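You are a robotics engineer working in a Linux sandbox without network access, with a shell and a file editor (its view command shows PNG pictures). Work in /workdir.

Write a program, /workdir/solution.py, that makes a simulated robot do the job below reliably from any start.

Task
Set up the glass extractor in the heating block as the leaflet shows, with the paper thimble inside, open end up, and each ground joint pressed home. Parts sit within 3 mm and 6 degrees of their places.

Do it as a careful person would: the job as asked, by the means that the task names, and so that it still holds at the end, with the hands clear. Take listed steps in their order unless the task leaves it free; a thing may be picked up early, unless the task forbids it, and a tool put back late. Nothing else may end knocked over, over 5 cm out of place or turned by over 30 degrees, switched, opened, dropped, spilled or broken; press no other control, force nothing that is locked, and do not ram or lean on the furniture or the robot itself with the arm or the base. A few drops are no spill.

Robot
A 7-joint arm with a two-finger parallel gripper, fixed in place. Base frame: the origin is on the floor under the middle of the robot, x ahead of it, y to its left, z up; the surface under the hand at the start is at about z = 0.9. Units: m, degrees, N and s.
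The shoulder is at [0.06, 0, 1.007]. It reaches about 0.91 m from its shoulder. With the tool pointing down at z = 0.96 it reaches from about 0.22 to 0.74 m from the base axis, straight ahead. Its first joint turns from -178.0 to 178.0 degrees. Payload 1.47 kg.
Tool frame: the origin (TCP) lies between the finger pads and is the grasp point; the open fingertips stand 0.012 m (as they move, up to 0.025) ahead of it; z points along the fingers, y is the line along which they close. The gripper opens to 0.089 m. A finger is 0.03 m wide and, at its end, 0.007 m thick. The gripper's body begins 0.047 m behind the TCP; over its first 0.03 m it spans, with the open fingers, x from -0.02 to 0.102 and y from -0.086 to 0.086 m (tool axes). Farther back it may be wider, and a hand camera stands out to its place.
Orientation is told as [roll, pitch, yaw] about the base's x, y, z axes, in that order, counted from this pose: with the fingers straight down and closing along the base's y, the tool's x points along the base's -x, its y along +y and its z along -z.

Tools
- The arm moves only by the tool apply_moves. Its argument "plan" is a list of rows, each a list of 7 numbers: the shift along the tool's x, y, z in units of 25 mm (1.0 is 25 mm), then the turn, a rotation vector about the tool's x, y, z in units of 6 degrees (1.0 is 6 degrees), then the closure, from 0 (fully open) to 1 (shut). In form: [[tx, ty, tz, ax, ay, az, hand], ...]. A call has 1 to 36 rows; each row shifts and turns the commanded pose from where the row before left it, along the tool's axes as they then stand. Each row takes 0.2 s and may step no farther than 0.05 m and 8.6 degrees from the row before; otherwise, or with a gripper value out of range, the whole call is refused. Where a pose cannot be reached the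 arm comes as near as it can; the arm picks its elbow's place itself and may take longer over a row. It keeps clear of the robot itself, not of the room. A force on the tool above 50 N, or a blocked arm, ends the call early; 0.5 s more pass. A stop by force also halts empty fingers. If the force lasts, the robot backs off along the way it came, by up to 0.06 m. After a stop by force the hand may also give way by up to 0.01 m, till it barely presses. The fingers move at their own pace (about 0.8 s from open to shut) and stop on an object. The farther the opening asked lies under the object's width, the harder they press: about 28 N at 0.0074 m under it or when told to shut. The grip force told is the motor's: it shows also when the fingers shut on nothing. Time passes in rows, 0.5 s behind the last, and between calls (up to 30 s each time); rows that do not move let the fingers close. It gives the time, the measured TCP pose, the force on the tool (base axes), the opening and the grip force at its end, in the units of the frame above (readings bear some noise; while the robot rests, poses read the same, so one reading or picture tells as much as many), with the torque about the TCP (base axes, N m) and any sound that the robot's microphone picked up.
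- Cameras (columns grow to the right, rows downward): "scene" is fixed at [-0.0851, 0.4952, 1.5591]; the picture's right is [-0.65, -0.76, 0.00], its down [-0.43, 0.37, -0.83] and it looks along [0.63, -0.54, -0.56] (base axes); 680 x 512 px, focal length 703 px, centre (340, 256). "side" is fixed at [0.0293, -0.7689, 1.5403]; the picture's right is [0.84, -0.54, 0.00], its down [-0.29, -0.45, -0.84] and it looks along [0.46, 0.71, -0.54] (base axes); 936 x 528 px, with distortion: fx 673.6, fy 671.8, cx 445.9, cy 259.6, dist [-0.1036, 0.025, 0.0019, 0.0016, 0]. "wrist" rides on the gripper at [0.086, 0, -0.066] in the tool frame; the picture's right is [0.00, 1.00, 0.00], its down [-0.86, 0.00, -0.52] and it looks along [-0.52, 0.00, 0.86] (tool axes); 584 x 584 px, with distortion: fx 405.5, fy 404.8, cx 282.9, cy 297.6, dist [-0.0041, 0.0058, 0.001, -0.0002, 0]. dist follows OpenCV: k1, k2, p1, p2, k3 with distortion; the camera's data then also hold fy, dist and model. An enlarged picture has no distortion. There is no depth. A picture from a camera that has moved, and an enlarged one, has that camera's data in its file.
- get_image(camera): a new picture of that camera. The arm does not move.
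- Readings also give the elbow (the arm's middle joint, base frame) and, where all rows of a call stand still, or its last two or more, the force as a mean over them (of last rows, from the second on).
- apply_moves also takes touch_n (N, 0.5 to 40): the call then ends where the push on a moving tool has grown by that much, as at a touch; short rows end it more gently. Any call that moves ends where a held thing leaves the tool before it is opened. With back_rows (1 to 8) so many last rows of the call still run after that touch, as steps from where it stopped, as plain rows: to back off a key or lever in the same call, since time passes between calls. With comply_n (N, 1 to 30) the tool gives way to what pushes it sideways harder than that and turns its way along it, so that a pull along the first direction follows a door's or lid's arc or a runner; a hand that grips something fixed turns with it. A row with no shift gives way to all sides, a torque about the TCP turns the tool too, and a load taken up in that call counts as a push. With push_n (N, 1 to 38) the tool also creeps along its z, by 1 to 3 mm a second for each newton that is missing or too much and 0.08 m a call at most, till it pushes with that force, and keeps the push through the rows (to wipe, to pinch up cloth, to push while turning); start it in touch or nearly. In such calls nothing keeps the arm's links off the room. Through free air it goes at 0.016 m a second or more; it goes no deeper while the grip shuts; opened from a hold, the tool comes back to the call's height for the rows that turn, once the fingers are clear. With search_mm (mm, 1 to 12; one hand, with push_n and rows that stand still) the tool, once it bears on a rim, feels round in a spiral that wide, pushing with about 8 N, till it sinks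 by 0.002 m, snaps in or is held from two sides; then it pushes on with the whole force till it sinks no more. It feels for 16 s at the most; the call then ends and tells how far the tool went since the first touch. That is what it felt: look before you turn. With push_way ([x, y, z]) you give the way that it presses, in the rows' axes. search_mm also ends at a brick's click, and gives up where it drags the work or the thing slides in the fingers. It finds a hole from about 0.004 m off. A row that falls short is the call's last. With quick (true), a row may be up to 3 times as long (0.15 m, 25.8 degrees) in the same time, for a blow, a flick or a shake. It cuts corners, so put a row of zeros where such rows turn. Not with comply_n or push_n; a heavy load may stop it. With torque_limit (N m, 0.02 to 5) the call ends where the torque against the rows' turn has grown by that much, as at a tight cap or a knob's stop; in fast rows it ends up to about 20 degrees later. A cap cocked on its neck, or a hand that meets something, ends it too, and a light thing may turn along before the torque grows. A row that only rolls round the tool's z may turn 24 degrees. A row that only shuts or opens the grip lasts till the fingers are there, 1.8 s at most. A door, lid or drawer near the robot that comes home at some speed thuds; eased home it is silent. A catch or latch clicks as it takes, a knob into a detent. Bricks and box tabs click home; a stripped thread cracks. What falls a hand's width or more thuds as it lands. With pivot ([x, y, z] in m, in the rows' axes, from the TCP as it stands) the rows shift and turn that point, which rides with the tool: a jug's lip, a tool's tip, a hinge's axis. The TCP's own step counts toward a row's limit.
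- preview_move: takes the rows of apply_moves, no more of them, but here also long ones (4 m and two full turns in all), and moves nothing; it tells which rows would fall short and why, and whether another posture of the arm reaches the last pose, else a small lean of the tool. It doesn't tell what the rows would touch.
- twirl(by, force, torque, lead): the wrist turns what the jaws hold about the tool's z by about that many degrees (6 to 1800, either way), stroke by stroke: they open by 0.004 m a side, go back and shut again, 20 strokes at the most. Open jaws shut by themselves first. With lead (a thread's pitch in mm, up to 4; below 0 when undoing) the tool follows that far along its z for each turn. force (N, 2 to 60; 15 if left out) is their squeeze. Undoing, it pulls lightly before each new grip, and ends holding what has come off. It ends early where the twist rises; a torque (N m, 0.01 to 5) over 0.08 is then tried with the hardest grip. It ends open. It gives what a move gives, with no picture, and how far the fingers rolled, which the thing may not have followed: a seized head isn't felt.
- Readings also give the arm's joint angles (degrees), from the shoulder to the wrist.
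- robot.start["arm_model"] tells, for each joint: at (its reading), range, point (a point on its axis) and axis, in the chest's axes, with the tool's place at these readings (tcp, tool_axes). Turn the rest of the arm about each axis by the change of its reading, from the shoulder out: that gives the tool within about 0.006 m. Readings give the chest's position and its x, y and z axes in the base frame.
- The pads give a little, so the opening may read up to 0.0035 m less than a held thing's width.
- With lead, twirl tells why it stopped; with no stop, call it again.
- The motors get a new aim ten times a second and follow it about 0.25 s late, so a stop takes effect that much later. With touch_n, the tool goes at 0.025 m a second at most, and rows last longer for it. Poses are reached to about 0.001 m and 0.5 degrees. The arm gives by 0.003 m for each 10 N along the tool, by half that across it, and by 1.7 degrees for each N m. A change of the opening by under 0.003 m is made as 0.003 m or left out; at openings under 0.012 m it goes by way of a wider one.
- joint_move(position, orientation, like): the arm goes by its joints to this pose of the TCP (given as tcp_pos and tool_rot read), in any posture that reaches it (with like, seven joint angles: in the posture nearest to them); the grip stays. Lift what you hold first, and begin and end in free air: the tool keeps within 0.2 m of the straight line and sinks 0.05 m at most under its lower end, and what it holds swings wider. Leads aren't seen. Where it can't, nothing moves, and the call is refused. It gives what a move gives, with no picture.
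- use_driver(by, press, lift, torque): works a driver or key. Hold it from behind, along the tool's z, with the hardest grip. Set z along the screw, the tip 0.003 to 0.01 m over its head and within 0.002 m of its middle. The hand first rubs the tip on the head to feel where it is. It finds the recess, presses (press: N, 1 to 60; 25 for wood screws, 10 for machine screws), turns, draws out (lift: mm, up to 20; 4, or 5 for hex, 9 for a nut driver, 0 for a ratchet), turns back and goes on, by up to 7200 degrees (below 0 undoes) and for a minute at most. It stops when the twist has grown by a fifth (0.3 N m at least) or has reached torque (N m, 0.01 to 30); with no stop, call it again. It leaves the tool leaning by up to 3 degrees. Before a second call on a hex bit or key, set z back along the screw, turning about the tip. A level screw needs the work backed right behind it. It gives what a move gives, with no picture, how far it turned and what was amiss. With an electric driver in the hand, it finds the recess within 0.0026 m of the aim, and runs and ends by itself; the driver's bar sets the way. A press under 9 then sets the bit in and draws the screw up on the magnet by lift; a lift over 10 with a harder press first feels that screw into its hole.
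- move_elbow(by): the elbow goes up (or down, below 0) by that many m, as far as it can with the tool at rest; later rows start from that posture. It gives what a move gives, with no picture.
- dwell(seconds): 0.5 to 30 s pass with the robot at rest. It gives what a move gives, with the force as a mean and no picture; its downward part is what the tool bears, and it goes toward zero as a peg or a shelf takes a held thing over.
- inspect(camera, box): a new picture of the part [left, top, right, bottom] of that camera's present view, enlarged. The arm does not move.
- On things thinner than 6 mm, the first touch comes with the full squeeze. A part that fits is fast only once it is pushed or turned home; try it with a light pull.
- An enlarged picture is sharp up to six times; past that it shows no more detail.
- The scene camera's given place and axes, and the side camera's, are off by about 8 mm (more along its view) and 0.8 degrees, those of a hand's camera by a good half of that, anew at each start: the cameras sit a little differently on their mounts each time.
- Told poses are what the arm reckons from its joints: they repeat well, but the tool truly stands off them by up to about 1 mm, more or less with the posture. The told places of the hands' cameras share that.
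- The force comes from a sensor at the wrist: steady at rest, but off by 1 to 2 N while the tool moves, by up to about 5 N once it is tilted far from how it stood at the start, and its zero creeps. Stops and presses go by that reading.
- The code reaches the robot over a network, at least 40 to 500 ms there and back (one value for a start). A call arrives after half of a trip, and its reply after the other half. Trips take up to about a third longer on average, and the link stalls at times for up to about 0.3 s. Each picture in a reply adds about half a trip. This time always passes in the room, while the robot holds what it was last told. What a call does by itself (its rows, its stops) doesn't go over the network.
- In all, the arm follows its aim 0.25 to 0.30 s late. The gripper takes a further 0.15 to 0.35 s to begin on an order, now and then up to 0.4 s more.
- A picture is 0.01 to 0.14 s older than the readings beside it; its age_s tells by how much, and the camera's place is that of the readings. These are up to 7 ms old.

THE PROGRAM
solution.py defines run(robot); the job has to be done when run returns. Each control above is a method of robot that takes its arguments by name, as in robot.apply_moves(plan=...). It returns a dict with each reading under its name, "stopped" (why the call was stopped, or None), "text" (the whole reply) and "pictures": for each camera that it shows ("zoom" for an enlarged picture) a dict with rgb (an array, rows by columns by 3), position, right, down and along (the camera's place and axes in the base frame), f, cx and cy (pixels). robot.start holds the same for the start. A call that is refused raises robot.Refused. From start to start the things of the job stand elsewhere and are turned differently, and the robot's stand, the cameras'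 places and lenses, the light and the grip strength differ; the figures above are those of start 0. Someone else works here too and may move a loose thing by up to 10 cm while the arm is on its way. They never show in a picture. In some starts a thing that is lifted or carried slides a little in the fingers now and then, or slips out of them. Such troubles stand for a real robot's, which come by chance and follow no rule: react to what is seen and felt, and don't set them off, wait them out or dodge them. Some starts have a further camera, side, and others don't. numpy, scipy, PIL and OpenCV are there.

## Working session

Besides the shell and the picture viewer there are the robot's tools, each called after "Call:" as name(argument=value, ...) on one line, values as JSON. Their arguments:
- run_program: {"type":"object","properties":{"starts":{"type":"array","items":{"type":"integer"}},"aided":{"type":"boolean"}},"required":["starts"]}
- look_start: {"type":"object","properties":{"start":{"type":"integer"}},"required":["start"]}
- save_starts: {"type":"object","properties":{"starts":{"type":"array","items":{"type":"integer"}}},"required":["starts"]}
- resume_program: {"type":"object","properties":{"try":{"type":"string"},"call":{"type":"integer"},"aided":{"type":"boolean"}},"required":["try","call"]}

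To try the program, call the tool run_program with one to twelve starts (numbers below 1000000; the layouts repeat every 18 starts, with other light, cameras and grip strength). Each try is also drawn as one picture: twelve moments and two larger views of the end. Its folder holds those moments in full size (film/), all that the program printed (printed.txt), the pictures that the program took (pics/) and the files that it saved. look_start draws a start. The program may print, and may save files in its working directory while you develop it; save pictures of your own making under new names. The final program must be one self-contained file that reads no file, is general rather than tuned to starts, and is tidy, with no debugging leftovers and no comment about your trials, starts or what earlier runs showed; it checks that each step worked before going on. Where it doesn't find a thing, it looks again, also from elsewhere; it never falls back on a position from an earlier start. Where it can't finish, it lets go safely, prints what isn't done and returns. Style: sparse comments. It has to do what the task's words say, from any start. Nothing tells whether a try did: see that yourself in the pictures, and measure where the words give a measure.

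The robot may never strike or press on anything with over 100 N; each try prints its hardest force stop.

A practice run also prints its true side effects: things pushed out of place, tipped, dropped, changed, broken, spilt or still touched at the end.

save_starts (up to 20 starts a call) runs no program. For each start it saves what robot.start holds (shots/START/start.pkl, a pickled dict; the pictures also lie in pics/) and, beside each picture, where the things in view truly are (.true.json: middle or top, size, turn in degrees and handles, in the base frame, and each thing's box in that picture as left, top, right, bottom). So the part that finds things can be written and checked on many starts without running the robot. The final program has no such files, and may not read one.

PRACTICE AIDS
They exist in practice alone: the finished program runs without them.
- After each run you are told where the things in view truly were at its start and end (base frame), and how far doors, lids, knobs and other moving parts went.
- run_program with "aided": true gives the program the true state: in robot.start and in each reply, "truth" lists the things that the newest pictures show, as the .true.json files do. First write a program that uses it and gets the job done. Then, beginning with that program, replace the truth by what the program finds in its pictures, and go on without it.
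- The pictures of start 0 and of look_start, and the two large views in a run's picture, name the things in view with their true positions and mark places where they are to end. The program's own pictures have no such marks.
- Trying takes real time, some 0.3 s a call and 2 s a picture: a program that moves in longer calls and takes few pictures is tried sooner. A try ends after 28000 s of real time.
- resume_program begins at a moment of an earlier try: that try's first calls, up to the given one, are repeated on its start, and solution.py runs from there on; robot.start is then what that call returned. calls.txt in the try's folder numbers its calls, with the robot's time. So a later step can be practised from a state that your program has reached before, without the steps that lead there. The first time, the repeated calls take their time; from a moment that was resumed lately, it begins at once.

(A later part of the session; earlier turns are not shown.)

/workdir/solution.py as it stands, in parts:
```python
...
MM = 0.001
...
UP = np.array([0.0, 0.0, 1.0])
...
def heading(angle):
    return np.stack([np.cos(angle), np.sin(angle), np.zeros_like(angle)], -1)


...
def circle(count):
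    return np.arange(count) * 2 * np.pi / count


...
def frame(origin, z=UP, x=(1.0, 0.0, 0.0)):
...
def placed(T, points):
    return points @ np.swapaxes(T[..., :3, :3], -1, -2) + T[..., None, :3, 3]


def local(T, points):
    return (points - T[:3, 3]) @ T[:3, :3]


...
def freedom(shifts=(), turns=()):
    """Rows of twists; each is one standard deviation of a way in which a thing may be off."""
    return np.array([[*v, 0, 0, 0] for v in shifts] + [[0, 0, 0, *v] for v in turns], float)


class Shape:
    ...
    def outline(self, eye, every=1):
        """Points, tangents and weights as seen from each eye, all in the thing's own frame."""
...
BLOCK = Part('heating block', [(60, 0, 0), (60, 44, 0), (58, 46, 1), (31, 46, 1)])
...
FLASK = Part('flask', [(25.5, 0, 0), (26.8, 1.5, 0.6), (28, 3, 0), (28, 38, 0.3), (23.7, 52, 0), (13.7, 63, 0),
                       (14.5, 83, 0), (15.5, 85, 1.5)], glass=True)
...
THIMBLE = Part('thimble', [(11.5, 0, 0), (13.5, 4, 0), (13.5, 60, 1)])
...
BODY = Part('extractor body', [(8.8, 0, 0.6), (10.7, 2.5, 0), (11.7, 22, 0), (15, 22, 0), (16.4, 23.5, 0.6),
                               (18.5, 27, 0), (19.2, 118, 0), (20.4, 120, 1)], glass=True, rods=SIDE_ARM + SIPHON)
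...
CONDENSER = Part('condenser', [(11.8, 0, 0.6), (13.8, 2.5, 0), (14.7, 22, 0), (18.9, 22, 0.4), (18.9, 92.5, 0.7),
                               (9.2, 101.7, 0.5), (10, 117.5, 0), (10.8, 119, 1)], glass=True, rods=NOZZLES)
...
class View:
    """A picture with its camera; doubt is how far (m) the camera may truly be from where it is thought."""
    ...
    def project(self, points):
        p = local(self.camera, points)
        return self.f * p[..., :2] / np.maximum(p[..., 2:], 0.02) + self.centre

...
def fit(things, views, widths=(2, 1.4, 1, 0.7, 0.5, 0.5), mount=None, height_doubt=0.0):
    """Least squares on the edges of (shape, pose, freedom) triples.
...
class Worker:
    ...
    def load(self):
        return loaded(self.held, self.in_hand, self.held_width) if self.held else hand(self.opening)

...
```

```bash
cd /workdir; sed -n 1400,1691p solution.py
```

```text
        self.surveyed, self.done, self.doubted = False, 0, []

    def lift(self, by, **options):
        return self.slide(shifted(self.tool, UP * by), **options)

    def centred(self, T):
        """A part's pose in the tool frame once the jaws have shut on it."""
        in_hand = np.linalg.inv(self.tool) @ T
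        if abs(in_hand[1, 2]) < 0.7:
            in_hand = frame(in_hand[:3, 3] * [1, 0, 1], in_hand[:3, 2] * [1, 0, 1], in_hand[:3, 0])
        return in_hand

    def views_of(self, shape, T, beyond=0.0):
        centre, span = middle(shape, T), shape.span + beyond
        return [self.picture_of(centre, span + 0.025),
                *(self.picture_from(camera, centre, span + 0.03) for camera in self.fixed)]

    def miss(self, shape, elsewhere=()):
        """Breaks off for a thing that seems to have moved, unless a closer look has already cleared such a doubt."""
        place = self.bench.poses[shape][:3, 3]
        if not any(np.linalg.norm(place - cleared) < 0.005 for cleared in self.doubted):
            self.doubted.append(place)
            self.bench.ghosts += [(shape, T) for T in elsewhere]
            raise Trouble(f'the {shape.name} is no longer in its place')

    def expect(self, part, views):
        T = self.bench.poses[part]
        score = climb(part, T[None], views, np.array([2, 1.4, 1]) * MM)[1][0]
        if score < 0.12:
            self.miss(part)

    def expect_block(self):
        T = self.bench.poses[BLOCK]
        views = self.views_of(BLOCK, T, 0.07)
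        poses, scores = search(BLOCK, standing(self.spots([T[:3, 3]], 0.11, 1e5)), views, 5 * MM)
        if scores[0] > 0.25 and np.linalg.norm(poses[0, :3, 3] - T[:3, 3]) > 0.008:
            self.miss(BLOCK, poses[:1])

    def grasp(self, move):
        part, T = move.part, self.bench.poses[move.part]
        self.set_opening(move.opening)
        if not self.travel(shifted(T @ move.grip, UP * 0.05), move.over_part):
            raise Trouble(f'there is no way to the {part.name}')
        self.expect(part, [self.picture_of(middle(part, T), part.span + 0.015)])
        self.slide(shifted(T @ move.grip, UP * 0.04))
        if not self.slide(T @ move.grip, touch_n=8):
            self.lift(0.05)
            raise Trouble(f'the fingers met something at the {part.name}')
        width = self.set_opening(move.width - 0.004 if part is THIMBLE else 0)
        if not -0.0045 < width - move.width < 0.003 or self.reading['grip_force'] < 4:
            self.set_opening(move.opening)
            self.lift(0.05)
            raise Trouble(f'the fingers missed the {part.name}')
        self.held, self.in_hand, self.held_width = part, self.centred(T), width
        self.ends = [T, move.goal]
        self.vacated.append(middle(part, T))
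        del self.bench.poses[part]

    def gauge_held(self, doubtful=False):
        """Measures how the part lies in the fingers, and tells how far its foot has moved there."""
        part, T, tool = self.held, self.tool @ self.in_hand, self.tool
        views = self.views_of(part, T)
        axis, jaws, lever = T[:3, 2], tool[:3, 1], middle(part, T) - tool[:3, 3]
        across = np.cross(jaws, axis)
        ways = np.vstack([freedom([axis * MM, across * 0.5 * MM]),
                          *(np.r_[np.cross(turn, lever), turn] for turn in (jaws * 0.02, across * 0.004))])
        amounts = RANDOM.normal(size=(5000, 4)) * RANDOM.uniform(0, 1, (5000, 1)) * [10, 10, 18, 5]
        guesses = twisted(T, amounts @ ways, middle(part, T))
        possible = contact(part, np.linalg.inv(tool) @ guesses, self.held_width) > 0
        amounts, guesses = amounts[possible], guesses[possible]
        # Colours find a part that has moved far, but only its edges tell whether it has moved at all.
        bare = part.colourless()
        unlikely = 0.003 * np.linalg.norm(amounts, axis=1)
        scores = [support(shape, guesses, views, 1.5 * MM) - unlikely for shape in (part, bare)]
        guesses = np.vstack([best_apart(part, guesses, score, 8, 2 * MM)[0] for score in scores])
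        guesses, scores = climb(bare, guesses, views, np.array([1.4, 1, 0.7, 0.5]) * MM, ways=ways)
        guesses, _ = best_apart(part, guesses, scores, 3, 2 * MM)
        fits = [fit([(bare, pose, ways)], views, (1, 0.7, 0.5, 0.5)) for pose in (T, *guesses)]
        scores = [sum(view.best_evidence(bare, pose) for view in aligned) for (pose,), _, aligned, _ in fits]
        poses, gripped = np.array([each.poses[0] for each in fits]), local(T, tool[None, :3, 3])
        scores -= 12 * np.abs((placed(poses, gripped)[:, 0] - tool[:3, 3]) @ across)
        scores -= contact(part, np.linalg.inv(tool) @ poses, self.held_width) == 0
        scores[0] += 0.1 if doubtful else 0.13
        found = poses[np.argmax(scores)]
        self.in_hand = np.linalg.inv(tool) @ found
        return np.linalg.norm(found[:3, 3] - T[:3, 3])

    def aim(self, goal, doubtful):
        """Brings the held part, wherever it now lies in the fingers, to this pose."""
        part = self.held
        for _ in range(3):
            tool = goal @ np.linalg.inv(self.in_hand)
            room = self.bench.room(np.array([tool, shifted(tool, -UP * 0.02)]), hand(self.held_width)).min()
            if room < -0.001 or not self.slide(tool):
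                raise Trouble(f'the {part.name} has slid too far in the fingers')
            if self.gauge_held(doubtful) < 0.002:
                break
            doubtful = True
        if part is THIMBLE and goal[2, 3] > self.bench.level + 0.12:
            views = self.views_of(BODY, self.bench.poses[BODY])
            for view in views:
                view.cover_only([placed(goal, part.skin)])
            self.expect(BODY, views)

    def lower(self, goal, depth, rise, aloft=False):
        """Lets the held part down into its place, feeling round for the opening if it lands on the rim."""
        offsets = np.vstack([np.zeros((2, 3)), 0.002 * heading(circle(5)), 0.0042 * heading(circle(9))])
        for count, offset in enumerate(offsets if depth else offsets[:1]):
            if count in (0, 1, 7):
                self.aim(shifted(goal, UP * rise), doubtful=count > 0)
            tool = shifted(goal, offset) @ np.linalg.inv(self.in_hand)
            self.slide(shifted(tool, UP * (depth + 0.012)))
            self.slide(shifted(tool, UP * (0.002 if aloft else -0.008)), step=0.004, touch_n=4)
            if aloft and not self.reading['stopped']:
                self.slide(tool, touch_n=4)
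            proud = self.tool[2, 3] - tool[2, 3]
            if not (aloft or self.reading['stopped']):
                break
            if proud < (0.6 * depth if depth else 0.02):
                return
            self.lift(0.008)
        self.slide(shifted(goal, UP * rise) @ np.linalg.inv(self.in_hand))
        raise Trouble(f'the {self.held.name} does not go into its place')

    def push(self, force, rows=4):
        return self.rows(np.zeros((rows, 6)), push_n=force, push_way=(-self.tool[2, :3]).tolist())['text']

    def press_home(self):
        """Presses on the held part until every joint below it has been heard to snap in."""
        top = self.tool[2, 3]
        for force in (22, 30, 34, 38):
            if self.snaps < JOINTS[self.held] and self.tool[2, 3] > top - 0.02:
                self.push(force)
        self.push(2)

    def release(self, opening, rise):
        part, self.held = self.held, None
        self.bench.poses[part] = self.tool @ self.in_hand
        self.set_opening(opening)
        self.lift(rise)

    def carry(self, move):
        self.grasp(move)
        self.lift(0.05, step=0.012)
        if not upright(self.ends[0]):
            self.gauge_held()
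        if not self.travel(shifted(move.goal @ move.grip, UP * move.rise), move.over_goal):
            raise Trouble(f'there is no way to carry the {move.part.name}')
        if move.final and move.part is FLASK:
            self.expect_block()
        self.lower(move.goal, move.depth, move.rise, aloft=move.final and move.part is THIMBLE)
        # The condenser cannot be turned by itself once it is fast, so it is pressed only after a look at its turn.
        if move.final and move.part in (BODY, TUBE):
            self.press_home()
        self.release(move.opening, move.rise)
        self.bench.poses[move.part] = self.seat(move.part) if move.final else move.goal

    def set_down(self):
        """Puts the held part wherever it is safe."""
        part, grip, width = self.held, np.linalg.inv(self.in_hand), np.full(999, self.held_width)
        choices = [self.beds(part, side * grip[:3, 1]) for side in (1, -1)]
        for places in choices + [self.stands(part)] if part in HOLES else [self.stands(part)] + choices:
            costs, postures = self.handling(places.goals @ grip, width[:len(places.goals)], 0.004, places.rise, part)
            for k in np.argsort(costs + places.costs)[:4]:
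                above = shifted(places.goals[k] @ grip, UP * places.rise)
                if np.isfinite(costs[k]) and self.travel(above, postures[k]):
                    self.lower(places.goals[k], places.depth, places.rise)
                    return self.release(self.held_width + 0.008, places.rise)
        raise Trouble(f'there is no place to put the {part.name}')

    def let_go(self):
        """Frees the hand after something went wrong."""
        for _ in range(2):
            with suppress(Trouble):
                if self.held:
                    self.set_down()
        if self.held:
            self.held, part = None, self.held
            self.lift(self.bench.level - placed(self.tool @ self.in_hand, part.skin)[:, 2].min(), touch_n=4)
            self.bench.poses[part] = self.tool @ self.in_hand
            self.set_opening(self.held_width + 0.012)
        if self.bench.room(self.tool[None], hand(OPEN))[0] < 0.04:
            self.lift(0.06, touch_n=10)

    def seated(self, part):
        T, seat = self.bench.poses[part], self.seat(part)
        return upright(T) and np.linalg.norm(T[:3, 3] - seat[:3, 3]) < (0.008 if part is THIMBLE else 0.004)

    def keyed(self, part):
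        """The parts whose turn matters and is set by turning this one."""
        fast = part in JOINTS and self.snaps >= JOINTS[part]
        return [each for each in (BODY, CONDENSER) if each is part or fast and JOINTS[each] < JOINTS[part]]

    def skew(self, part):
        right = azimuth(self.bench.poses[BLOCK][:3, 0])
        return np.mean([wrap(azimuth(self.bench.poses[each][:3, 0]) - right) for each in self.keyed(part)] or [0])

    def flaw(self, part):
        if abs(self.skew(part)) > np.radians(3):
            return f'the {part.name} is turned by {np.degrees(self.skew(part)):.0f} degrees'
        if self.snaps < JOINTS.get(part, 0):
            return f'the joint of the {part.name} was not heard to go home'
        return None

    def turned(self, part, angle):
        """The poses of a seated part and of all that is fast to it, after a turn about the stack's axis."""
        return {each: self.bench.poses[each] @ frame(0.0, UP, heading(angle)) for each in [part, *self.keyed(part)]}

    def look_below(self, part):
        """Measures anew how the part that is fast under this one is turned, as it may have crept round."""
        base = SEATS[part][0]
        if base in self.keyed(part):
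            T = self.bench.poses[base]
            found = self.examine(base, T)
            self.bench.poses[base] = T
            crept = wrap(azimuth(found.pose[:3, 0]) - azimuth(T[:3, 0]))
            if found.sureness >= 1 and abs(crept) < np.radians(15):
                self.bench.poses.update(self.turned(base, crept))

    def settle(self, part):
        """Turns a seated part right and presses it home."""
        goals = self.turned(part, -self.skew(part))
        move = self.plan(part, Places(goals[part][None], np.zeros(1), 0.0, 0.05))
        if move:
            self.grasp(move)
            self.slide(shifted(move.goal @ move.grip, UP * MM), step=0.0003)
            self.press_home()
            self.release(move.opening, move.rise)
            self.bench.poses.update(goals)

    def install(self, part):
        settled = 0
        for _ in range(10):
            self.locate(part)
            if self.seated(part):
                self.look_below(part)
                if not self.flaw(part) or settled == 3:
                    return
                settled += 1
                self.settle(part)
            else:
                move = self.next_move(part)
                if not move:
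                    raise Trouble(f'the {part.name} cannot be gripped where it is')
                self.carry(move)
        raise Trouble(f'the {part.name} does not get to its place')

    def take_stock(self):
        """Looks at how much of the stack still stands, and where the other parts are."""
        self.locate(BLOCK)
        for part in PARTS[:self.done]:
            self.bench.poses[part] = self.seat(part)
        self.locate(HOLDER)
        for part in PARTS[:self.done][::-1]:
            if part is not THIMBLE:
                self.locate(part)
                if self.seated(part):
                    break
                self.done = PARTS.index(part)
        for part in PARTS[self.done + 1:]:
            self.locate(part)

    def work(self):
        if self.surveyed:
            self.let_go()
            self.take_stock()
        else:
            self.survey()
            self.surveyed = True
        for part in PARTS[self.done:]:
            self.install(part)
            self.done += 1

    def finish(self):
        """Takes the hand away and tells what is not done."""
        with suppress(Trouble, self.robot.Refused):
            self.let_go()
            self.park()
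        flaws = [self.flaw(part) for part in PARTS[:self.done] if {BLOCK, *self.keyed(part)} <= set(self.bench.poses)]
        return [flaw for flaw in flaws if flaw] + [f'the {part.name} is not in its place' for part in PARTS[self.done:]]


def run(robot):
    job = Job(robot)
    for _ in range(12):
        try:
            job.work()
            break
        except (Trouble, robot.Refused, LookupError, ValueError) as trouble:
            print(f'Setback: {trouble}.')
    undone = job.finish()
    print(f'Not done: {"; ".join(undone)}.' if undone else 'The extractor is set up.')
```

```bash
cd /workdir; for s in 74 78 81; do echo "== $s"; grep -n -B4 "dwell" runs/037_start$s/calls.txt | cut -d- -f2- | tr '\n' ';'; echo; done; ls runs/037_start81/pics | head -5; ls runs/037_start81/pics | wc -l; cat runs/037_start81/pics/$(ls runs/037_start81/pics | grep json | sed -n 50p) | head -c 600; ls runs/037_start81/film
```

```text
== 74
179 279.4 s apply_moves;180 281.7 s apply_moves;181 283.7 s apply_moves;182 285.7 s apply_moves;183:183 287.8 s dwell;
== 78
109 209.7 s apply_moves;110 212.2 s apply_moves;111 214.2 s apply_moves;112 216.2 s apply_moves;113:113 218.5 s dwell;
== 81
105 205.0 s apply_moves;106 207.6 s apply_moves;107 209.5 s apply_moves;108 211.2 s apply_moves;109:109 213.6 s dwell;-;266 502.8 s apply_moves;267 505.4 s apply_moves;268 507.5 s apply_moves;269 509.6 s apply_moves;270:270 512.0 s dwell;-;320 609.0 s apply_moves;321 611.5 s apply_moves;322 613.6 s apply_moves;323 615.8 s apply_moves;324:324 618.1 s dwell;
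000_scene.json
000_scene.png
000_side.json
000_side.png
000_wrist.json
366
{"position": [0.6597, 0.122, 1.1291], "right": [0.499, -0.8666, 0.0017], "down": [-0.778, -0.4472, 0.4412], "along": [-0.3816, -0.2215, -0.8974], "f": 754.5, "cx": 300.1, "cy": 298.2, "age_s": 0.04}00_0s.png
01_65s.png
02_91s.png
03_135s.png
04_198s.png
05_247s.png
06_353s.png
07_439s.png
08_607s.png
09_829s.png
10_922s.png
11_1061s.png
```

Call:
run_program(starts=[86,87,88,89,90,91,1000,2003,30007,412345,777777,999998], aided=false)

```text
start 86: the program ran to its end; ended at 833 s after 570 calls; force stops 0; side effects: none; picture: runs/038_start86/film.png
truly, at the start (base frame, m): heating block middle [0.447, 0.195, 0.923], turned -146.0 degrees; extraction flask middle [0.634, 0.401, 0.942], turned 114.0 degrees; paper thimble middle [0.572, 0.032, 0.93], turned -74.0 degrees; extractor body middle [0.385, -0.16, 0.918], turned 4.0 degrees; coil condenser middle [0.374, -0.04, 0.92], turned 17.0 degrees; drying tube middle [0.455, -0.162, 0.948], turned -89.0 degrees; glassware holder middle [0.454, -0.082, 0.918], turned -89.0 degrees
truly, at the end (base frame, m): heating block middle [0.447, 0.195, 0.923], turned -146.0 degrees; extraction flask middle [0.446, 0.194, 0.956], turned 29.0 degrees; paper thimble middle [0.446, 0.193, 1.041], turned -36.0 degrees; extractor body middle [0.443, 0.192, 1.037], turned -146.0 degrees; coil condenser middle [0.453, 0.184, 1.135], turned -147.0 degrees; drying tube middle [0.446, 0.194, 1.207], turned -44.0 degrees
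truly, parts that move: jet pump knob turns from 0 (shut) to 180 (open) degrees: 0 at the start, 0 to 0 on the way, 0 at the end
Setback: the extractor body slipped out of the fingers.
Setback: the condenser slipped out of the fingers.
The extractor is set up.

start 87: the program ran to its end; ended at 587 s after 386 calls; force stops 0; side effects: none; picture: runs/038_start87/film.png
truly, at the start (base frame, m): heating block middle [0.515, 0.009, 0.923], turned 72.0 degrees; extraction flask middle [0.534, 0.188, 0.942], turned 147.0 degrees; paper thimble middle [0.663, 0.21, 0.93], turned -98.0 degrees; extractor body middle [0.672, -0.136, 0.918], turned -142.0 degrees; coil condenser middle [0.699, -0.016, 0.919], turned 147.0 degrees; drying tube middle [0.602, -0.346, 0.948], turned -91.0 degrees
truly, at the end (base frame, m): heating block middle [0.515, 0.009, 0.923], turned 72.0 degrees; extraction flask middle [0.515, 0.008, 0.956], turned 132.0 degrees; paper thimble middle [0.515, 0.007, 1.041], turned -103.0 degrees; extractor body middle [0.517, 0.012, 1.037], turned 71.0 degrees; coil condenser middle [0.504, 0.012, 1.135], turned 70.0 degrees; drying tube middle [0.515, 0.008, 1.207], turned -61.0 degrees
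The extractor is set up.

start 88: the program ran to its end; ended at 889 s after 496 calls; force stops 0; side effects: none; picture: runs/038_start88/film.png
truly, at the start (base frame, m): heating block middle [0.571, 0.134, 0.923], turned 169.0 degrees; extraction flask middle [0.542, 0.268, 0.942], turned -25.0 degrees; paper thimble middle [0.412, 0.108, 0.93], turned 155.0 degrees; extractor body middle [0.438, -0.008, 0.918], turned -74.0 degrees; coil condenser middle [0.654, -0.165, 0.915], turned -13.0 degrees; drying tube middle [0.55, -0.21, 0.948], turned -90.0 degrees
truly, at the end (base frame, m): heating block middle [0.571, 0.134, 0.923], turned 169.0 degrees; extraction flask middle [0.57, 0.134, 0.956], turned -27.0 degrees; paper thimble middle [0.571, 0.133, 1.041], turned 147.0 degrees; extractor body middle [0.566, 0.135, 1.037], turned 170.0 degrees; coil condenser middle [0.568, 0.122, 1.135], turned 169.0 degrees; drying tube middle [0.57, 0.134, 1.207], turned -45.0 degrees
truly, parts that move: jet pump knob turns from 0 (shut) to 180 (open) degrees: 0 at the start, 0 to 0 on the way, 0 at the end
Setback: the fingers missed the flask.
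Setback: the flask slipped out of the fingers.
The extractor is set up.

start 89: the program ran to its end; ended at 727 s after 408 calls; force stops 0; side effects: none; picture: runs/038_start89/film.png
truly, at the start (base frame, m): heating block middle [0.646, 0.152, 0.923], turned -145.0 degrees; extraction flask middle [0.459, -0.092, 0.942], turned -151.0 degrees; paper thimble middle [0.606, 0.28, 0.93], turned 29.0 degrees; extractor body middle [0.512, 0.255, 0.918], turned 66.0 degrees; coil condenser middle [0.693, 0.027, 0.916], turned -49.0 degrees; drying tube middle [0.587, -0.208, 0.948], turned -95.0 degrees; glassware holder middle [0.595, -0.128, 0.918], turned -95.0 degrees
truly, at the end (base frame, m): heating block middle [0.646, 0.152, 0.923], turned -145.0 degrees; extraction flask middle [0.646, 0.153, 0.956], turned -121.0 degrees; paper thimble middle [0.646, 0.153, 1.041], turned 21.0 degrees; extractor body middle [0.643, 0.151, 1.037], turned -145.0 degrees; coil condenser middle [0.653, 0.143, 1.135], turned -145.0 degrees; drying tube middle [0.646, 0.153, 1.207], turned -5.0 degrees
The extractor is set up.

start 90: the program ran to its end; ended at 551 s after 359 calls; force stops 0; side effects: none; picture: runs/038_start90/film.png
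truly, at the start (base frame, m): heating block middle [0.53, -0.064, 0.923], turned -91.0 degrees; extraction flask middle [0.454, 0.128, 0.942], turned 47.0 degrees; paper thimble middle [0.341, 0.145, 0.93], turned -100.0 degrees; extractor body middle [0.625, -0.334, 0.918], turned 114.0 degrees; coil condenser middle [0.404, -0.078, 0.915], turned 15.0 degrees; drying tube middle [0.521, -0.375, 0.948], turned -101.0 degrees; leaflet middle [0.733, 0.06, 1.033], turned -90.0 degrees
truly, at the end (base frame, m): heating block middle [0.53, -0.064, 0.923], turned -91.0 degrees; extraction flask middle [0.531, -0.064, 0.956], turned 17.0 degrees; paper thimble middle [0.53, -0.064, 1.041], turned -117.0 degrees; extractor body middle [0.531, -0.068, 1.037], turned -91.0 degrees; coil condenser middle [0.543, -0.064, 1.135], turned -90.0 degrees; drying tube middle [0.531, -0.064, 1.207], turned -71.0 degrees
truly, parts that move: jet pump knob turns from 0 (shut) to 180 (open) degrees: 0 at the start, 0 to 0 on the way, 0 at the end
The extractor is set up.

start 91: the program ran to its end; ended at 604 s after 364 calls; force stops 0; side effects: none; picture: runs/038_start91/film.png
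truly, at the start (base frame, m): heating block middle [0.476, -0.062, 0.923], turned 96.0 degrees; extraction flask middle [0.554, 0.327, 0.942], turned -40.0 degrees; paper thimble middle [0.54, 0.185, 0.93], turned 21.0 degrees; extractor body middle [0.628, 0.094, 0.918], turned -32.0 degrees; coil condenser middle [0.522, 0.051, 0.915], turned -48.0 degrees; drying tube middle [0.617, -0.258, 0.948], turned -85.0 degrees
truly, at the end (base frame, m): heating block middle [0.476, -0.062, 0.923], turned 96.0 degrees; extraction flask middle [0.476, -0.061, 0.956], turned -66.0 degrees; paper thimble middle [0.476, -0.062, 1.041], turned -7.0 degrees; extractor body middle [0.475, -0.057, 1.037], turned 96.0 degrees; coil condenser middle [0.463, -0.062, 1.135], turned 96.0 degrees; drying tube middle [0.476, -0.061, 1.207], turned -70.0 degrees
truly, parts that move: jet pump knob turns from 0 (shut) to 180 (open) degrees: 0 at the start, 0 to 0 on the way, 0 at the end
The extractor is set up.

start 1000: the program ran to its end; ended at 622 s after 393 calls; force stops 0; side effects: none; picture: runs/038_start1000/film.png
truly, at the start (base frame, m): heating block middle [0.544, 0.027, 0.923], turned -13.0 degrees; extraction flask middle [0.575, 0.197, 0.942], turned -39.0 degrees; paper thimble middle [0.473, 0.182, 0.93], turned -30.0 degrees; extractor body middle [0.383, -0.148, 0.917], turned -13.0 degrees; coil condenser middle [0.485, -0.346, 0.918], turned 69.0 degrees; drying tube middle [0.428, -0.283, 0.948], turned -99.0 degrees; glassware holder middle [0.441, -0.204, 0.918], turned -99.0 degrees; leaflet middle [0.79, -0.094, 1.033], turned -88.0 degrees
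truly, at the end (base frame, m): heating block middle [0.544, 0.027, 0.923], turned -13.0 degrees; extraction flask middle [0.545, 0.027, 0.956], turned -53.0 degrees; paper thimble middle [0.547, 0.028, 1.041], turned -44.0 degrees; extractor body middle [0.549, 0.026, 1.037], turned -14.0 degrees; coil condenser middle [0.548, 0.039, 1.135], turned -13.0 degrees; drying tube middle [0.545, 0.027, 1.207], turned -54.0 degrees
The extractor is set up.

start 2003: the program ran to its end; ended at 584 s after 355 calls; force stops 0; side effects: none; picture: runs/038_start2003/film.png
truly, at the start (base frame, m): heating block middle [0.411, -0.041, 0.923], turned 151.0 degrees; extraction flask middle [0.548, -0.099, 0.942], turned -138.0 degrees; paper thimble middle [0.457, 0.121, 0.93], turned 85.0 degrees; extractor body middle [0.38, -0.384, 0.918], turned 156.0 degrees; coil condenser middle [0.364, -0.235, 0.915], turned 118.0 degrees; drying tube middle [0.527, -0.408, 0.948], turned -100.0 degrees
truly, at the end (base frame, m): heating block middle [0.411, -0.041, 0.923], turned 151.0 degrees; extraction flask middle [0.411, -0.04, 0.956], turned -138.0 degrees; paper thimble middle [0.412, -0.041, 1.041], turned 48.0 degrees; extractor body middle [0.408, -0.038, 1.037], turned 151.0 degrees; coil condenser middle [0.405, -0.051, 1.135], turned 151.0 degrees; drying tube middle [0.411, -0.04, 1.207], turned -70.0 degrees
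truly, parts that move: jet pump knob turns from 0 (shut) to 180 (open) degrees: 0 at the start, 0 to 0 on the way, 0 at the end
The extractor is set up.

start 30007: the program ran to its end; ended at 562 s after 338 calls; force stops 0; side effects: none; picture: runs/038_start30007/film.png
truly, at the start (base frame, m): heating block middle [0.476, -0.062, 0.923], turned 96.0 degrees; extraction flask middle [0.554, 0.327, 0.942], turned -40.0 degrees; paper thimble middle [0.54, 0.184, 0.93], turned 21.0 degrees; extractor body middle [0.628, 0.093, 0.918], turned -32.0 degrees; coil condenser middle [0.522, 0.051, 0.915], turned -48.0 degrees; drying tube middle [0.616, -0.258, 0.948], turned -85.0 degrees
truly, at the end (base frame, m): heating block middle [0.476, -0.062, 0.923], turned 96.0 degrees; extraction flask middle [0.476, -0.061, 0.956], turned -86.0 degrees; paper thimble middle [0.476, -0.06, 1.041], turned -13.0 degrees; extractor body middle [0.476, -0.057, 1.037], turned 96.0 degrees; coil condenser middle [0.464, -0.062, 1.135], turned 96.0 degrees; drying tube middle [0.476, -0.061, 1.207], turned -70.0 degrees
The extractor is set up.

start 412345: the program ran to its end; ended at 513 s after 339 calls; force stops 0; side effects: none; picture: runs/038_start412345/film.png
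truly, at the start (base frame, m): heating block middle [0.476, -0.062, 0.923], turned 96.0 degrees; extraction flask middle [0.554, 0.327, 0.942], turned -40.0 degrees; paper thimble middle [0.54, 0.185, 0.93], turned 21.0 degrees; extractor body middle [0.628, 0.094, 0.918], turned -32.0 degrees; coil condenser middle [0.522, 0.051, 0.915], turned -48.0 degrees; drying tube middle [0.617, -0.258, 0.948], turned -85.0 degrees
truly, at the end (base frame, m): heating block middle [0.476, -0.062, 0.923], turned 96.0 degrees; extraction flask middle [0.475, -0.062, 0.956], turned -86.0 degrees; paper thimble middle [0.475, -0.061, 1.041], turned -11.0 degrees; extractor body middle [0.475, -0.058, 1.037], turned 96.0 degrees; coil condenser middle [0.463, -0.063, 1.135], turned 96.0 degrees; drying tube middle [0.475, -0.062, 1.207], turned -70.0 degrees
truly, parts that move: jet pump knob turns from 0 (shut) to 180 (open) degrees: 0 at the start, 0 to 0 on the way, 0 at the end
The extractor is set up.

start 777777: the program ran to its end; ended at 566 s after 379 calls; force stops 0; side effects: none; picture: runs/038_start777777/film.png
truly, at the start (base frame, m): heating block middle [0.515, 0.009, 0.923], turned 72.0 degrees; extraction flask middle [0.534, 0.188, 0.942], turned 147.0 degrees; paper thimble middle [0.663, 0.21, 0.93], turned -98.0 degrees; extractor body middle [0.672, -0.136, 0.918], turned -142.0 degrees; coil condenser middle [0.699, -0.016, 0.919], turned 147.0 degrees; drying tube middle [0.602, -0.346, 0.948], turned -91.0 degrees
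truly, at the end (base frame, m): heating block middle [0.515, 0.009, 0.923], turned 72.0 degrees; extraction flask middle [0.515, 0.009, 0.956], turned 131.0 degrees; paper thimble middle [0.516, 0.008, 1.041], turned -120.0 degrees; extractor body middle [0.516, 0.012, 1.037], turned 71.0 degrees; coil condenser middle [0.503, 0.013, 1.135], turned 70.0 degrees; drying tube middle [0.515, 0.009, 1.207], turned -61.0 degrees
The extractor is set up.

start 999998: the program ran to its end; ended at 728 s after 380 calls; force stops 0; side effects: none; picture: runs/038_start999998/film.png
truly, at the start (base frame, m): heating block middle [0.509, 0.129, 0.923], turned 94.0 degrees; extraction flask middle [0.462, 0.275, 0.942], turned 127.0 degrees; paper thimble middle [0.54, 0.317, 0.93], turned -2.0 degrees; extractor body middle [0.447, -0.086, 0.918], turned -13.0 degrees; coil condenser middle [0.634, -0.176, 0.915], turned -172.0 degrees; drying tube middle [0.566, -0.225, 0.948], turned -85.0 degrees; glassware holder middle [0.559, -0.146, 0.918], turned -85.0 degrees
truly, at the end (base frame, m): heating block middle [0.509, 0.129, 0.923], turned 94.0 degrees; extraction flask middle [0.509, 0.129, 0.956], turned 116.0 degrees; paper thimble middle [0.508, 0.13, 1.041], turned -10.0 degrees; extractor body middle [0.508, 0.133, 1.037], turned 95.0 degrees; coil condenser middle [0.496, 0.128, 1.135], turned 94.0 degrees; drying tube middle [0.509, 0.129, 1.207], turned -37.0 degrees
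truly, parts that move: jet pump knob turns from 0 (shut) to 180 (open) degrees: 0 at the start, 0 to 0 on the way, 0 at the end
The extractor is set up.
```

View /workdir/runs/038_start88/film.png

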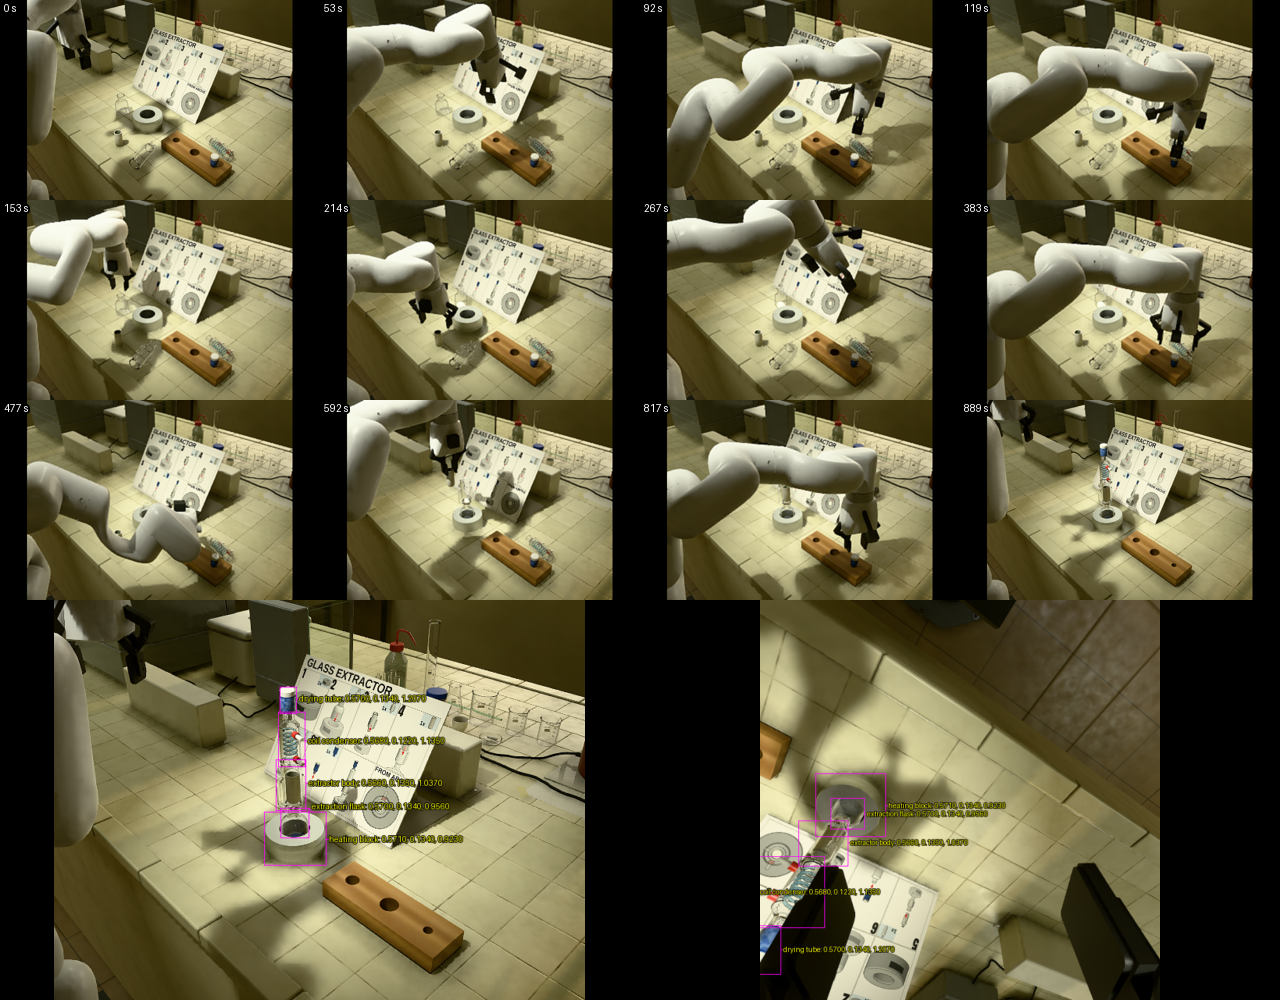

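```bash
cd /workdir; cat tmp/t47.py; for p in 033 034 036; do python3 tmp/t47.py $p; done 2>&1 | cut -c1-220; ls runs/038_start1000; grep -n -B6 -A2 "dwell" runs/038_start88/calls.txt | cut -d- -f2- | tr '\n' ';'
```

```text
# end errors from the last truth in the logs
import pickle,glob,sys,numpy as np
for f in [f for f in sorted(glob.glob('/workdir/runs/*/log.pkl')) if f.split('/')[3][:3]>=sys.argv[1]]:
    try: st,L,N=pickle.load(open(f,'rb'))
    except Exception: continue
    t=L[-1][3]; g=lambda n:np.array(t[n]['centre']); yaw=lambda n:t[n]['yaw']; wr=lambda a:(a+180)%360-180
    if g('drying tube')[2]<1.2: continue
    b=np.radians(yaw('extractor body')); ax=g('extractor body')[:2]-0.004*np.array([np.cos(b),np.sin(b)])
    d=lambda a,b:1000*np.linalg.norm(a[:2]-b[:2])
    print(f.split('/')[3].ljust(12),'flask %.1f thimble %.1f (to block %.1f) tilt %.0f z %.4f | yaw body %.1f cond %.1f rel %.1f | tube %.1f z %.4f'%(d(g('extraction flask'),g('heating block')),d(g('paper thimble'),ax),d(g('paper thimble'),g('heating block')),t['paper thimble']['tilt'],g('paper thimble')[2],wr(yaw('extractor body')-yaw('heating block')),wr(yaw('coil condenser')-yaw('heating block')),wr(yaw('coil condenser')-yaw('extractor body')),d(g('drying tube'),g('heating block')),g('drying tube')[2]))
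033_start44  flask 0.0 thimble 0.7 (to block 1.0) tilt 0 z 1.0410 | yaw body 0.0 cond 0.0 rel 0.0 | tube 0.0 z 1.2070
033_start45  flask 1.4 thimble 1.6 (to block 2.2) tilt 0 z 1.0410 | yaw body 1.0 cond 1.0 rel 0.0 | tube 1.4 z 1.2070
033_start46  flask 0.0 thimble 0.1 (to block 1.0) tilt 0 z 1.0410 | yaw body -2.0 cond -1.0 rel 1.0 | tube 0.0 z 1.2070
033_start47  flask 0.0 thimble 1.2 (to block 2.0) tilt 0 z 1.0410 | yaw body 0.0 cond 1.0 rel 1.0 | tube 0.0 z 1.2070
033_start48  flask 1.0 thimble 0.5 (to block 1.0) tilt 0 z 1.0410 | yaw body 0.0 cond 1.0 rel 1.0 | tube 1.0 z 1.2070
033_start49  flask 1.0 thimble 1.2 (to block 1.0) tilt 0 z 1.0410 | yaw body 0.0 cond -1.0 rel -1.0 | tube 1.0 z 1.2070
033_start50  flask 1.0 thimble 0.4 (to block 1.0) tilt 0 z 1.0410 | yaw body 0.0 cond 0.0 rel 0.0 | tube 1.0 z 1.2070
033_start51  flask 0.0 thimble 0.4 (to block 0.0) tilt 0 z 1.0410 | yaw body -1.0 cond -1.0 rel 0.0 | tube 0.0 z 1.2070
034_start52  flask 0.0 thimble 1.8 (to block 2.2) tilt 0 z 1.0410 | yaw body 0.0 cond 0.0 rel 0.0 | tube 0.0 z 1.2070
034_start53  flask 1.0 thimble 1.5 (to block 2.2) tilt 0 z 1.0410 | yaw body 0.0 cond 0.0 rel 0.0 | tube 1.0 z 1.2070
034_start54  flask 1.4 thimble 1.0 (to block 1.4) tilt 0 z 1.0410 | yaw body 1.0 cond 0.0 rel -1.0 | tube 1.4 z 1.2070
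034_start55  flask 0.0 thimble 0.5 (to block 0.0) tilt 0 z 1.0410 | yaw body 1.0 cond 0.0 rel -1.0 | tube 0.0 z 1.2070
034_start56  flask 1.0 thimble 1.7 (to block 0.0) tilt 0 z 1.0410 | yaw body -1.0 cond 0.0 rel 1.0 | tube 1.0 z 1.2070
034_start57  flask 1.0 thimble 1.8 (to block 2.2) tilt 1 z 1.0410 | yaw body -1.0 cond -2.0 rel -1.0 | tube 1.0 z 1.2070
034_start58  flask 1.0 thimble 1.6 (to block 1.0) tilt 0 z 1.0410 | yaw body -1.0 cond -1.0 rel 0.0 | tube 1.0 z 1.2070
034_start59  flask 0.0 thimble 1.8 (to block 2.2) tilt 0 z 1.0410 | yaw body 0.0 cond 0.0 rel 0.0 | tube 0.0 z 1.2070
034_start60  flask 0.0 thimble 1.3 (to block 1.4) tilt 0 z 1.0410 | yaw body 0.0 cond -1.0 rel -1.0 | tube 0.0 z 1.2070
034_start61  flask 1.4 thimble 0.9 (to block 1.0) tilt 0 z 1.0410 | yaw body 0.0 cond 1.0 rel 1.0 | tube 1.4 z 1.2070
036_start62  flask 1.0 thimble 0.7 (to block 1.0) tilt 0 z 1.0410 | yaw body 0.0 cond 0.0 rel 0.0 | tube 1.0 z 1.2070
036_start63  flask 1.4 thimble 0.9 (to block 0.0) tilt 0 z 1.0410 | yaw body 1.0 cond 1.0 rel 0.0 | tube 1.4 z 1.2070
036_start64  flask 1.0 thimble 1.5 (to block 2.0) tilt 0 z 1.0410 | yaw body -1.0 cond -1.0 rel 0.0 | tube 1.0 z 1.2070
036_start65  flask 0.0 thimble 0.9 (to block 0.0) tilt 0 z 1.0410 | yaw body 1.0 cond 0.0 rel -1.0 | tube 0.0 z 1.2070
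036_start66  flask 1.0 thimble 1.5 (to block 2.0) tilt 0 z 1.0410 | yaw body 0.0 cond 0.0 rel 0.0 | tube 1.0 z 1.2070
036_start67  flask 1.0 thimble 2.0 (to block 2.2) tilt 0 z 1.0410 | yaw body 0.0 cond 0.0 rel 0.0 | tube 1.0 z 1.2070
036_start68  flask 1.0 thimble 0.8 (to block 0.0) tilt 0 z 1.0410 | yaw body 0.0 cond 0.0 rel 0.0 | tube 1.0 z 1.2070
036_start69  flask 1.0 thimble 1.9 (to block 2.2) tilt 0 z 1.0410 | yaw body -2.0 cond -1.0 rel 1.0 | tube 1.0 z 1.2070
036_start70  flask 1.4 thimble 1.1 (to block 1.0) tilt 0 z 1.0410 | yaw body -2.0 cond 0.0 rel 2.0 | tube 1.4 z 1.2070
036_start71  flask 1.0 thimble 1.4 (to block 2.2) tilt 0 z 1.0410 | yaw body 1.0 cond 1.0 rel 0.0 | tube 1.0 z 1.2070
036_start72  flask 1.0 thimble 1.1 (to block 2.2) tilt 0 z 1.0410 | yaw body 2.0 cond 1.0 rel -1.0 | tube 1.0 z 1.2070
036_start73  flask 1.0 thimble 1.8 (to block 1.4) tilt 0 z 1.0410 | yaw body 1.0 cond 0.0 rel -1.0 | tube 1.0 z 1.2070
034_start52  flask 0.0 thimble 1.8 (to block 2.2) tilt 0 z 1.0410 | yaw body 0.0 cond 0.0 rel 0.0 | tube 0.0 z 1.2070
034_start53  flask 1.0 thimble 1.5 (to block 2.2) tilt 0 z 1.0410 | yaw body 0.0 cond 0.0 rel 0.0 | tube 1.0 z 1.2070
034_start54  flask 1.4 thimble 1.0 (to block 1.4) tilt 0 z 1.0410 | yaw body 1.0 cond 0.0 rel -1.0 | tube 1.4 z 1.2070
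034_start55  flask 0.0 thimble 0.5 (to block 0.0) tilt 0 z 1.0410 | yaw body 1.0 cond 0.0 rel -1.0 | tube 0.0 z 1.2070
034_start56  flask 1.0 thimble 1.7 (to block 0.0) tilt 0 z 1.0410 | yaw body -1.0 cond 0.0 rel 1.0 | tube 1.0 z 1.2070
034_start57  flask 1.0 thimble 1.8 (to block 2.2) tilt 1 z 1.0410 | yaw body -1.0 cond -2.0 rel -1.0 | tube 1.0 z 1.2070
034_start58  flask 1.0 thimble 1.6 (to block 1.0) tilt 0 z 1.0410 | yaw body -1.0 cond -1.0 rel 0.0 | tube 1.0 z 1.2070
034_start59  flask 0.0 thimble 1.8 (to block 2.2) tilt 0 z 1.0410 | yaw body 0.0 cond 0.0 rel 0.0 | tube 0.0 z 1.2070
034_start60  flask 0.0 thimble 1.3 (to block 1.4) tilt 0 z 1.0410 | yaw body 0.0 cond -1.0 rel -1.0 | tube 0.0 z 1.2070
034_start61  flask 1.4 thimble 0.9 (to block 1.0) tilt 0 z 1.0410 | yaw body 0.0 cond 1.0 rel 1.0 | tube 1.4 z 1.2070
036_start62  flask 1.0 thimble 0.7 (to block 1.0) tilt 0 z 1.0410 | yaw body 0.0 cond 0.0 rel 0.0 | tube 1.0 z 1.2070
036_start63  flask 1.4 thimble 0.9 (to block 0.0) tilt 0 z 1.0410 | yaw body 1.0 cond 1.0 rel 0.0 | tube 1.4 z 1.2070
036_start64  flask 1.0 thimble 1.5 (to block 2.0) tilt 0 z 1.0410 | yaw body -1.0 cond -1.0 rel 0.0 | tube 1.0 z 1.2070
036_start65  flask 0.0 thimble 0.9 (to block 0.0) tilt 0 z 1.0410 | yaw body 1.0 cond 0.0 rel -1.0 | tube 0.0 z 1.2070
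036_start66  flask 1.0 thimble 1.5 (to block 2.0) tilt 0 z 1.0410 | yaw body 0.0 cond 0.0 rel 0.0 | tube 1.0 z 1.2070
036_start67  flask 1.0 thimble 2.0 (to block 2.2) tilt 0 z 1.0410 | yaw body 0.0 cond 0.0 rel 0.0 | tube 1.0 z 1.2070
036_start68  flask 1.0 thimble 0.8 (to block 0.0) tilt 0 z 1.0410 | yaw body 0.0 cond 0.0 rel 0.0 | tube 1.0 z 1.2070
036_start69  flask 1.0 thimble 1.9 (to block 2.2) tilt 0 z 1.0410 | yaw body -2.0 cond -1.0 rel 1.0 | tube 1.0 z 1.2070
036_start70  flask 1.4 thimble 1.1 (to block 1.0) tilt 0 z 1.0410 | yaw body -2.0 cond 0.0 rel 2.0 | tube 1.4 z 1.2070
036_start71  flask 1.0 thimble 1.4 (to block 2.2) tilt 0 z 1.0410 | yaw body 1.0 cond 1.0 rel 0.0 | tube 1.0 z 1.2070
036_start72  flask 1.0 thimble 1.1 (to block 2.2) tilt 0 z 1.0410 | yaw body 2.0 cond 1.0 rel -1.0 | tube 1.0 z 1.2070
036_start73  flask 1.0 thimble 1.8 (to block 1.4) tilt 0 z 1.0410 | yaw body 1.0 cond 0.0 rel -1.0 | tube 1.0 z 1.2070
036_start62  flask 1.0 thimble 0.7 (to block 1.0) tilt 0 z 1.0410 | yaw body 0.0 cond 0.0 rel 0.0 | tube 1.0 z 1.2070
036_start63  flask 1.4 thimble 0.9 (to block 0.0) tilt 0 z 1.0410 | yaw body 1.0 cond 1.0 rel 0.0 | tube 1.4 z 1.2070
036_start64  flask 1.0 thimble 1.5 (to block 2.0) tilt 0 z 1.0410 | yaw body -1.0 cond -1.0 rel 0.0 | tube 1.0 z 1.2070
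036_start65  flask 0.0 thimble 0.9 (to block 0.0) tilt 0 z 1.0410 | yaw body 1.0 cond 0.0 rel -1.0 | tube 0.0 z 1.2070
036_start66  flask 1.0 thimble 1.5 (to block 2.0) tilt 0 z 1.0410 | yaw body 0.0 cond 0.0 rel 0.0 | tube 1.0 z 1.2070
036_start67  flask 1.0 thimble 2.0 (to block 2.2) tilt 0 z 1.0410 | yaw body 0.0 cond 0.0 rel 0.0 | tube 1.0 z 1.2070
036_start68  flask 1.0 thimble 0.8 (to block 0.0) tilt 0 z 1.0410 | yaw body 0.0 cond 0.0 rel 0.0 | tube 1.0 z 1.2070
036_start69  flask 1.0 thimble 1.9 (to block 2.2) tilt 0 z 1.0410 | yaw body -2.0 cond -1.0 rel 1.0 | tube 1.0 z 1.2070
036_start70  flask 1.4 thimble 1.1 (to block 1.0) tilt 0 z 1.0410 | yaw body -2.0 cond 0.0 rel 2.0 | tube 1.4 z 1.2070
036_start71  flask 1.0 thimble 1.4 (to block 2.2) tilt 0 z 1.0410 | yaw body 1.0 cond 1.0 rel 0.0 | tube 1.0 z 1.2070
036_start72  flask 1.0 thimble 1.1 (to block 2.2) tilt 0 z 1.0410 | yaw body 2.0 cond 1.0 rel -1.0 | tube 1.0 z 1.2070
036_start73  flask 1.0 thimble 1.8 (to block 1.4) tilt 0 z 1.0410 | yaw body 1.0 cond 0.0 rel -1.0 | tube 1.0 z 1.2070
calls.txt
film
film.png
pics
printed.txt
solution.py
153 304.0 s joint_move;154 304.5 s inspect;155 305.8 s apply_moves;156 308.2 s apply_moves;157 310.3 s apply_moves;158 311.9 s apply_moves;159:159 314.2 s dwell;160 316.6 s apply_moves;161 318.5 s joint_move;
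```

```bash
cd /workdir; cat > tmp/t60.py <<'EOF'
# sub-mm offsets of thimble / body / flask to the block, from a try's own pictures
import sys,glob,json,re,numpy as np,cv2
sys.path.insert(0,'/workdir')
from solution import *
run,bx,by,yaw=sys.argv[1],*map(float,sys.argv[2:5])
fs=sorted(glob.glob(f'/workdir/runs/{run}/pics/*zoom*.json'))
pics=[]
for f in fs:
    j=json.load(open(f)); p=np.array(j['position']); a=np.array(j['along'])
    d=np.array([bx,by,1.04])-p; off=np.linalg.norm(d-a*(d@a))
    if np.linalg.norm(d)<0.42 and off<0.11 and d@a>0: pics.append((f,j,off,np.degrees(np.arcsin(-a[2]))))
for f,j,off,dip in pics[-24:]: print(f.split('/')[-1],'off %.3f dip %.0f f %.0f'%(off,dip,j['f']))
EOF
python3 tmp/t60.py 038_start1000 0.544 0.027 -13; ls runs/038_start1000/pics | tail -4
```

```text
218_zoom.json off 0.040 dip 58 f 743
229_zoom.json off 0.002 dip 88 f 834
266_zoom.json off 0.109 dip 64 f 669
321_zoom.json off 0.022 dip 74 f 544
330_zoom.json off 0.057 dip 52 f 669
335_zoom.json off 0.059 dip 52 f 669
339_zoom.json off 0.057 dip 52 f 666
341_zoom.json off 0.022 dip 76 f 669
344_zoom.json off 0.023 dip 74 f 803
357_zoom.json off 0.058 dip 52 f 669
361_zoom.json off 0.058 dip 52 f 669
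366_zoom.json off 0.056 dip 52 f 667
368_zoom.json off 0.022 dip 76 f 667
371_zoom.json off 0.002 dip 52 f 658
376_zoom.json off 0.003 dip 52 f 656
381_zoom.json off 0.003 dip 25 f 656
387_zoom.json off 0.002 dip 88 f 658
410_zoom.json off 0.026 dip 74 f 641
421_zoom.json off 0.103 dip 52 f 866
423_zoom.json off 0.103 dip 52 f 865
426_zoom.json off 0.060 dip 52 f 671
428_zoom.json off 0.059 dip 52 f 667
432_zoom.json off 0.057 dip 52 f 667
434_zoom.json off 0.039 dip 64 f 669
432_zoom.json
432_zoom.png
434_zoom.json
434_zoom.png
```

```bash
cd /workdir; cat > tmp/t61.py <<'EOF'
import sys,glob,json,re,numpy as np,cv2
sys.path.insert(0,'/workdir')
from solution import *
run='038_start1000'; bx,by,yaw=0.544,0.027,np.radians(-13.5)
def V(n):
    j=json.load(open(f'/workdir/runs/{run}/pics/{n}_zoom.json')); j['rgb']=cv2.imread(f'/workdir/runs/{run}/pics/{n}_zoom.png')[...,::-1].copy()
    return View(j,doubt=0.0008)
views=[V(n) for n in (371,376,381,387,357,361,366,426,428,432)]
at=lambda z,x=bx+0.001,y=by: frame(np.array([x,y,z]),UP,heading(np.array(yaw)))
T={BLOCK:at(0.9,bx),FLASK:at(0.914),BODY:at(0.977),THIMBLE:at(1.011,0.5465,0.028),CONDENSER:at(1.075)}
ways=freedom(np.eye(3)[:2]*3*MM)
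for name,vs in (('all',views),('body views',views[:4])):
    f=fit([(s,P,ways) for s,P in T.items()],vs,(3,2,1.4,1,0.7,0.5,0.5),np.eye(4),0.002)
    P=dict(zip(T,f.poses))
    print(name,np.round(f.scores,2))
    for s in T: d=1000*(P[s]-P[BLOCK])[:2,3]; print('  ',s.name,d.round(2),round(float(np.linalg.norm(d)),2))
ims=[]
for v in f.views[:3]:
    im=v.rgb.copy()
    for s,c in ((THIMBLE,(255,0,0)),(BODY,(0,255,0)),(BLOCK,(0,0,255))):
        p,t,w=(a[0] for a in s.outline(local(P[s],v.camera[None,:3,3])))
        for u in v.project(placed(P[s],p[w>0])): cv2.circle(im,tuple(int(round(k)) for k in u),1,c,-1)
    ims.append(im[:,120:470])
cv2.imwrite('/workdir/tmp/a.png',np.hstack(ims)[...,::-1])
EOF
python3 tmp/t61.py
```

```text
all [0.47 0.22 0.39 0.05 0.63]
   heating block [0. 0.] 0.0
   flask [ 0.86 -0.02] 0.86
   extractor body [ 0.88 -0.06] 0.89
   thimble [ 1.74 -0.1 ] 1.74
   condenser [0.54 0.34] 0.64
body views [0.4  0.18 0.29 0.17 0.26]
   heating block [0. 0.] 0.0
   flask [ 1.22 -0.39] 1.28
   extractor body [0.59 0.17] 0.62
   thimble [ 1.74 -0.1 ] 1.74
   condenser [1.14 0.4 ] 1.21
```

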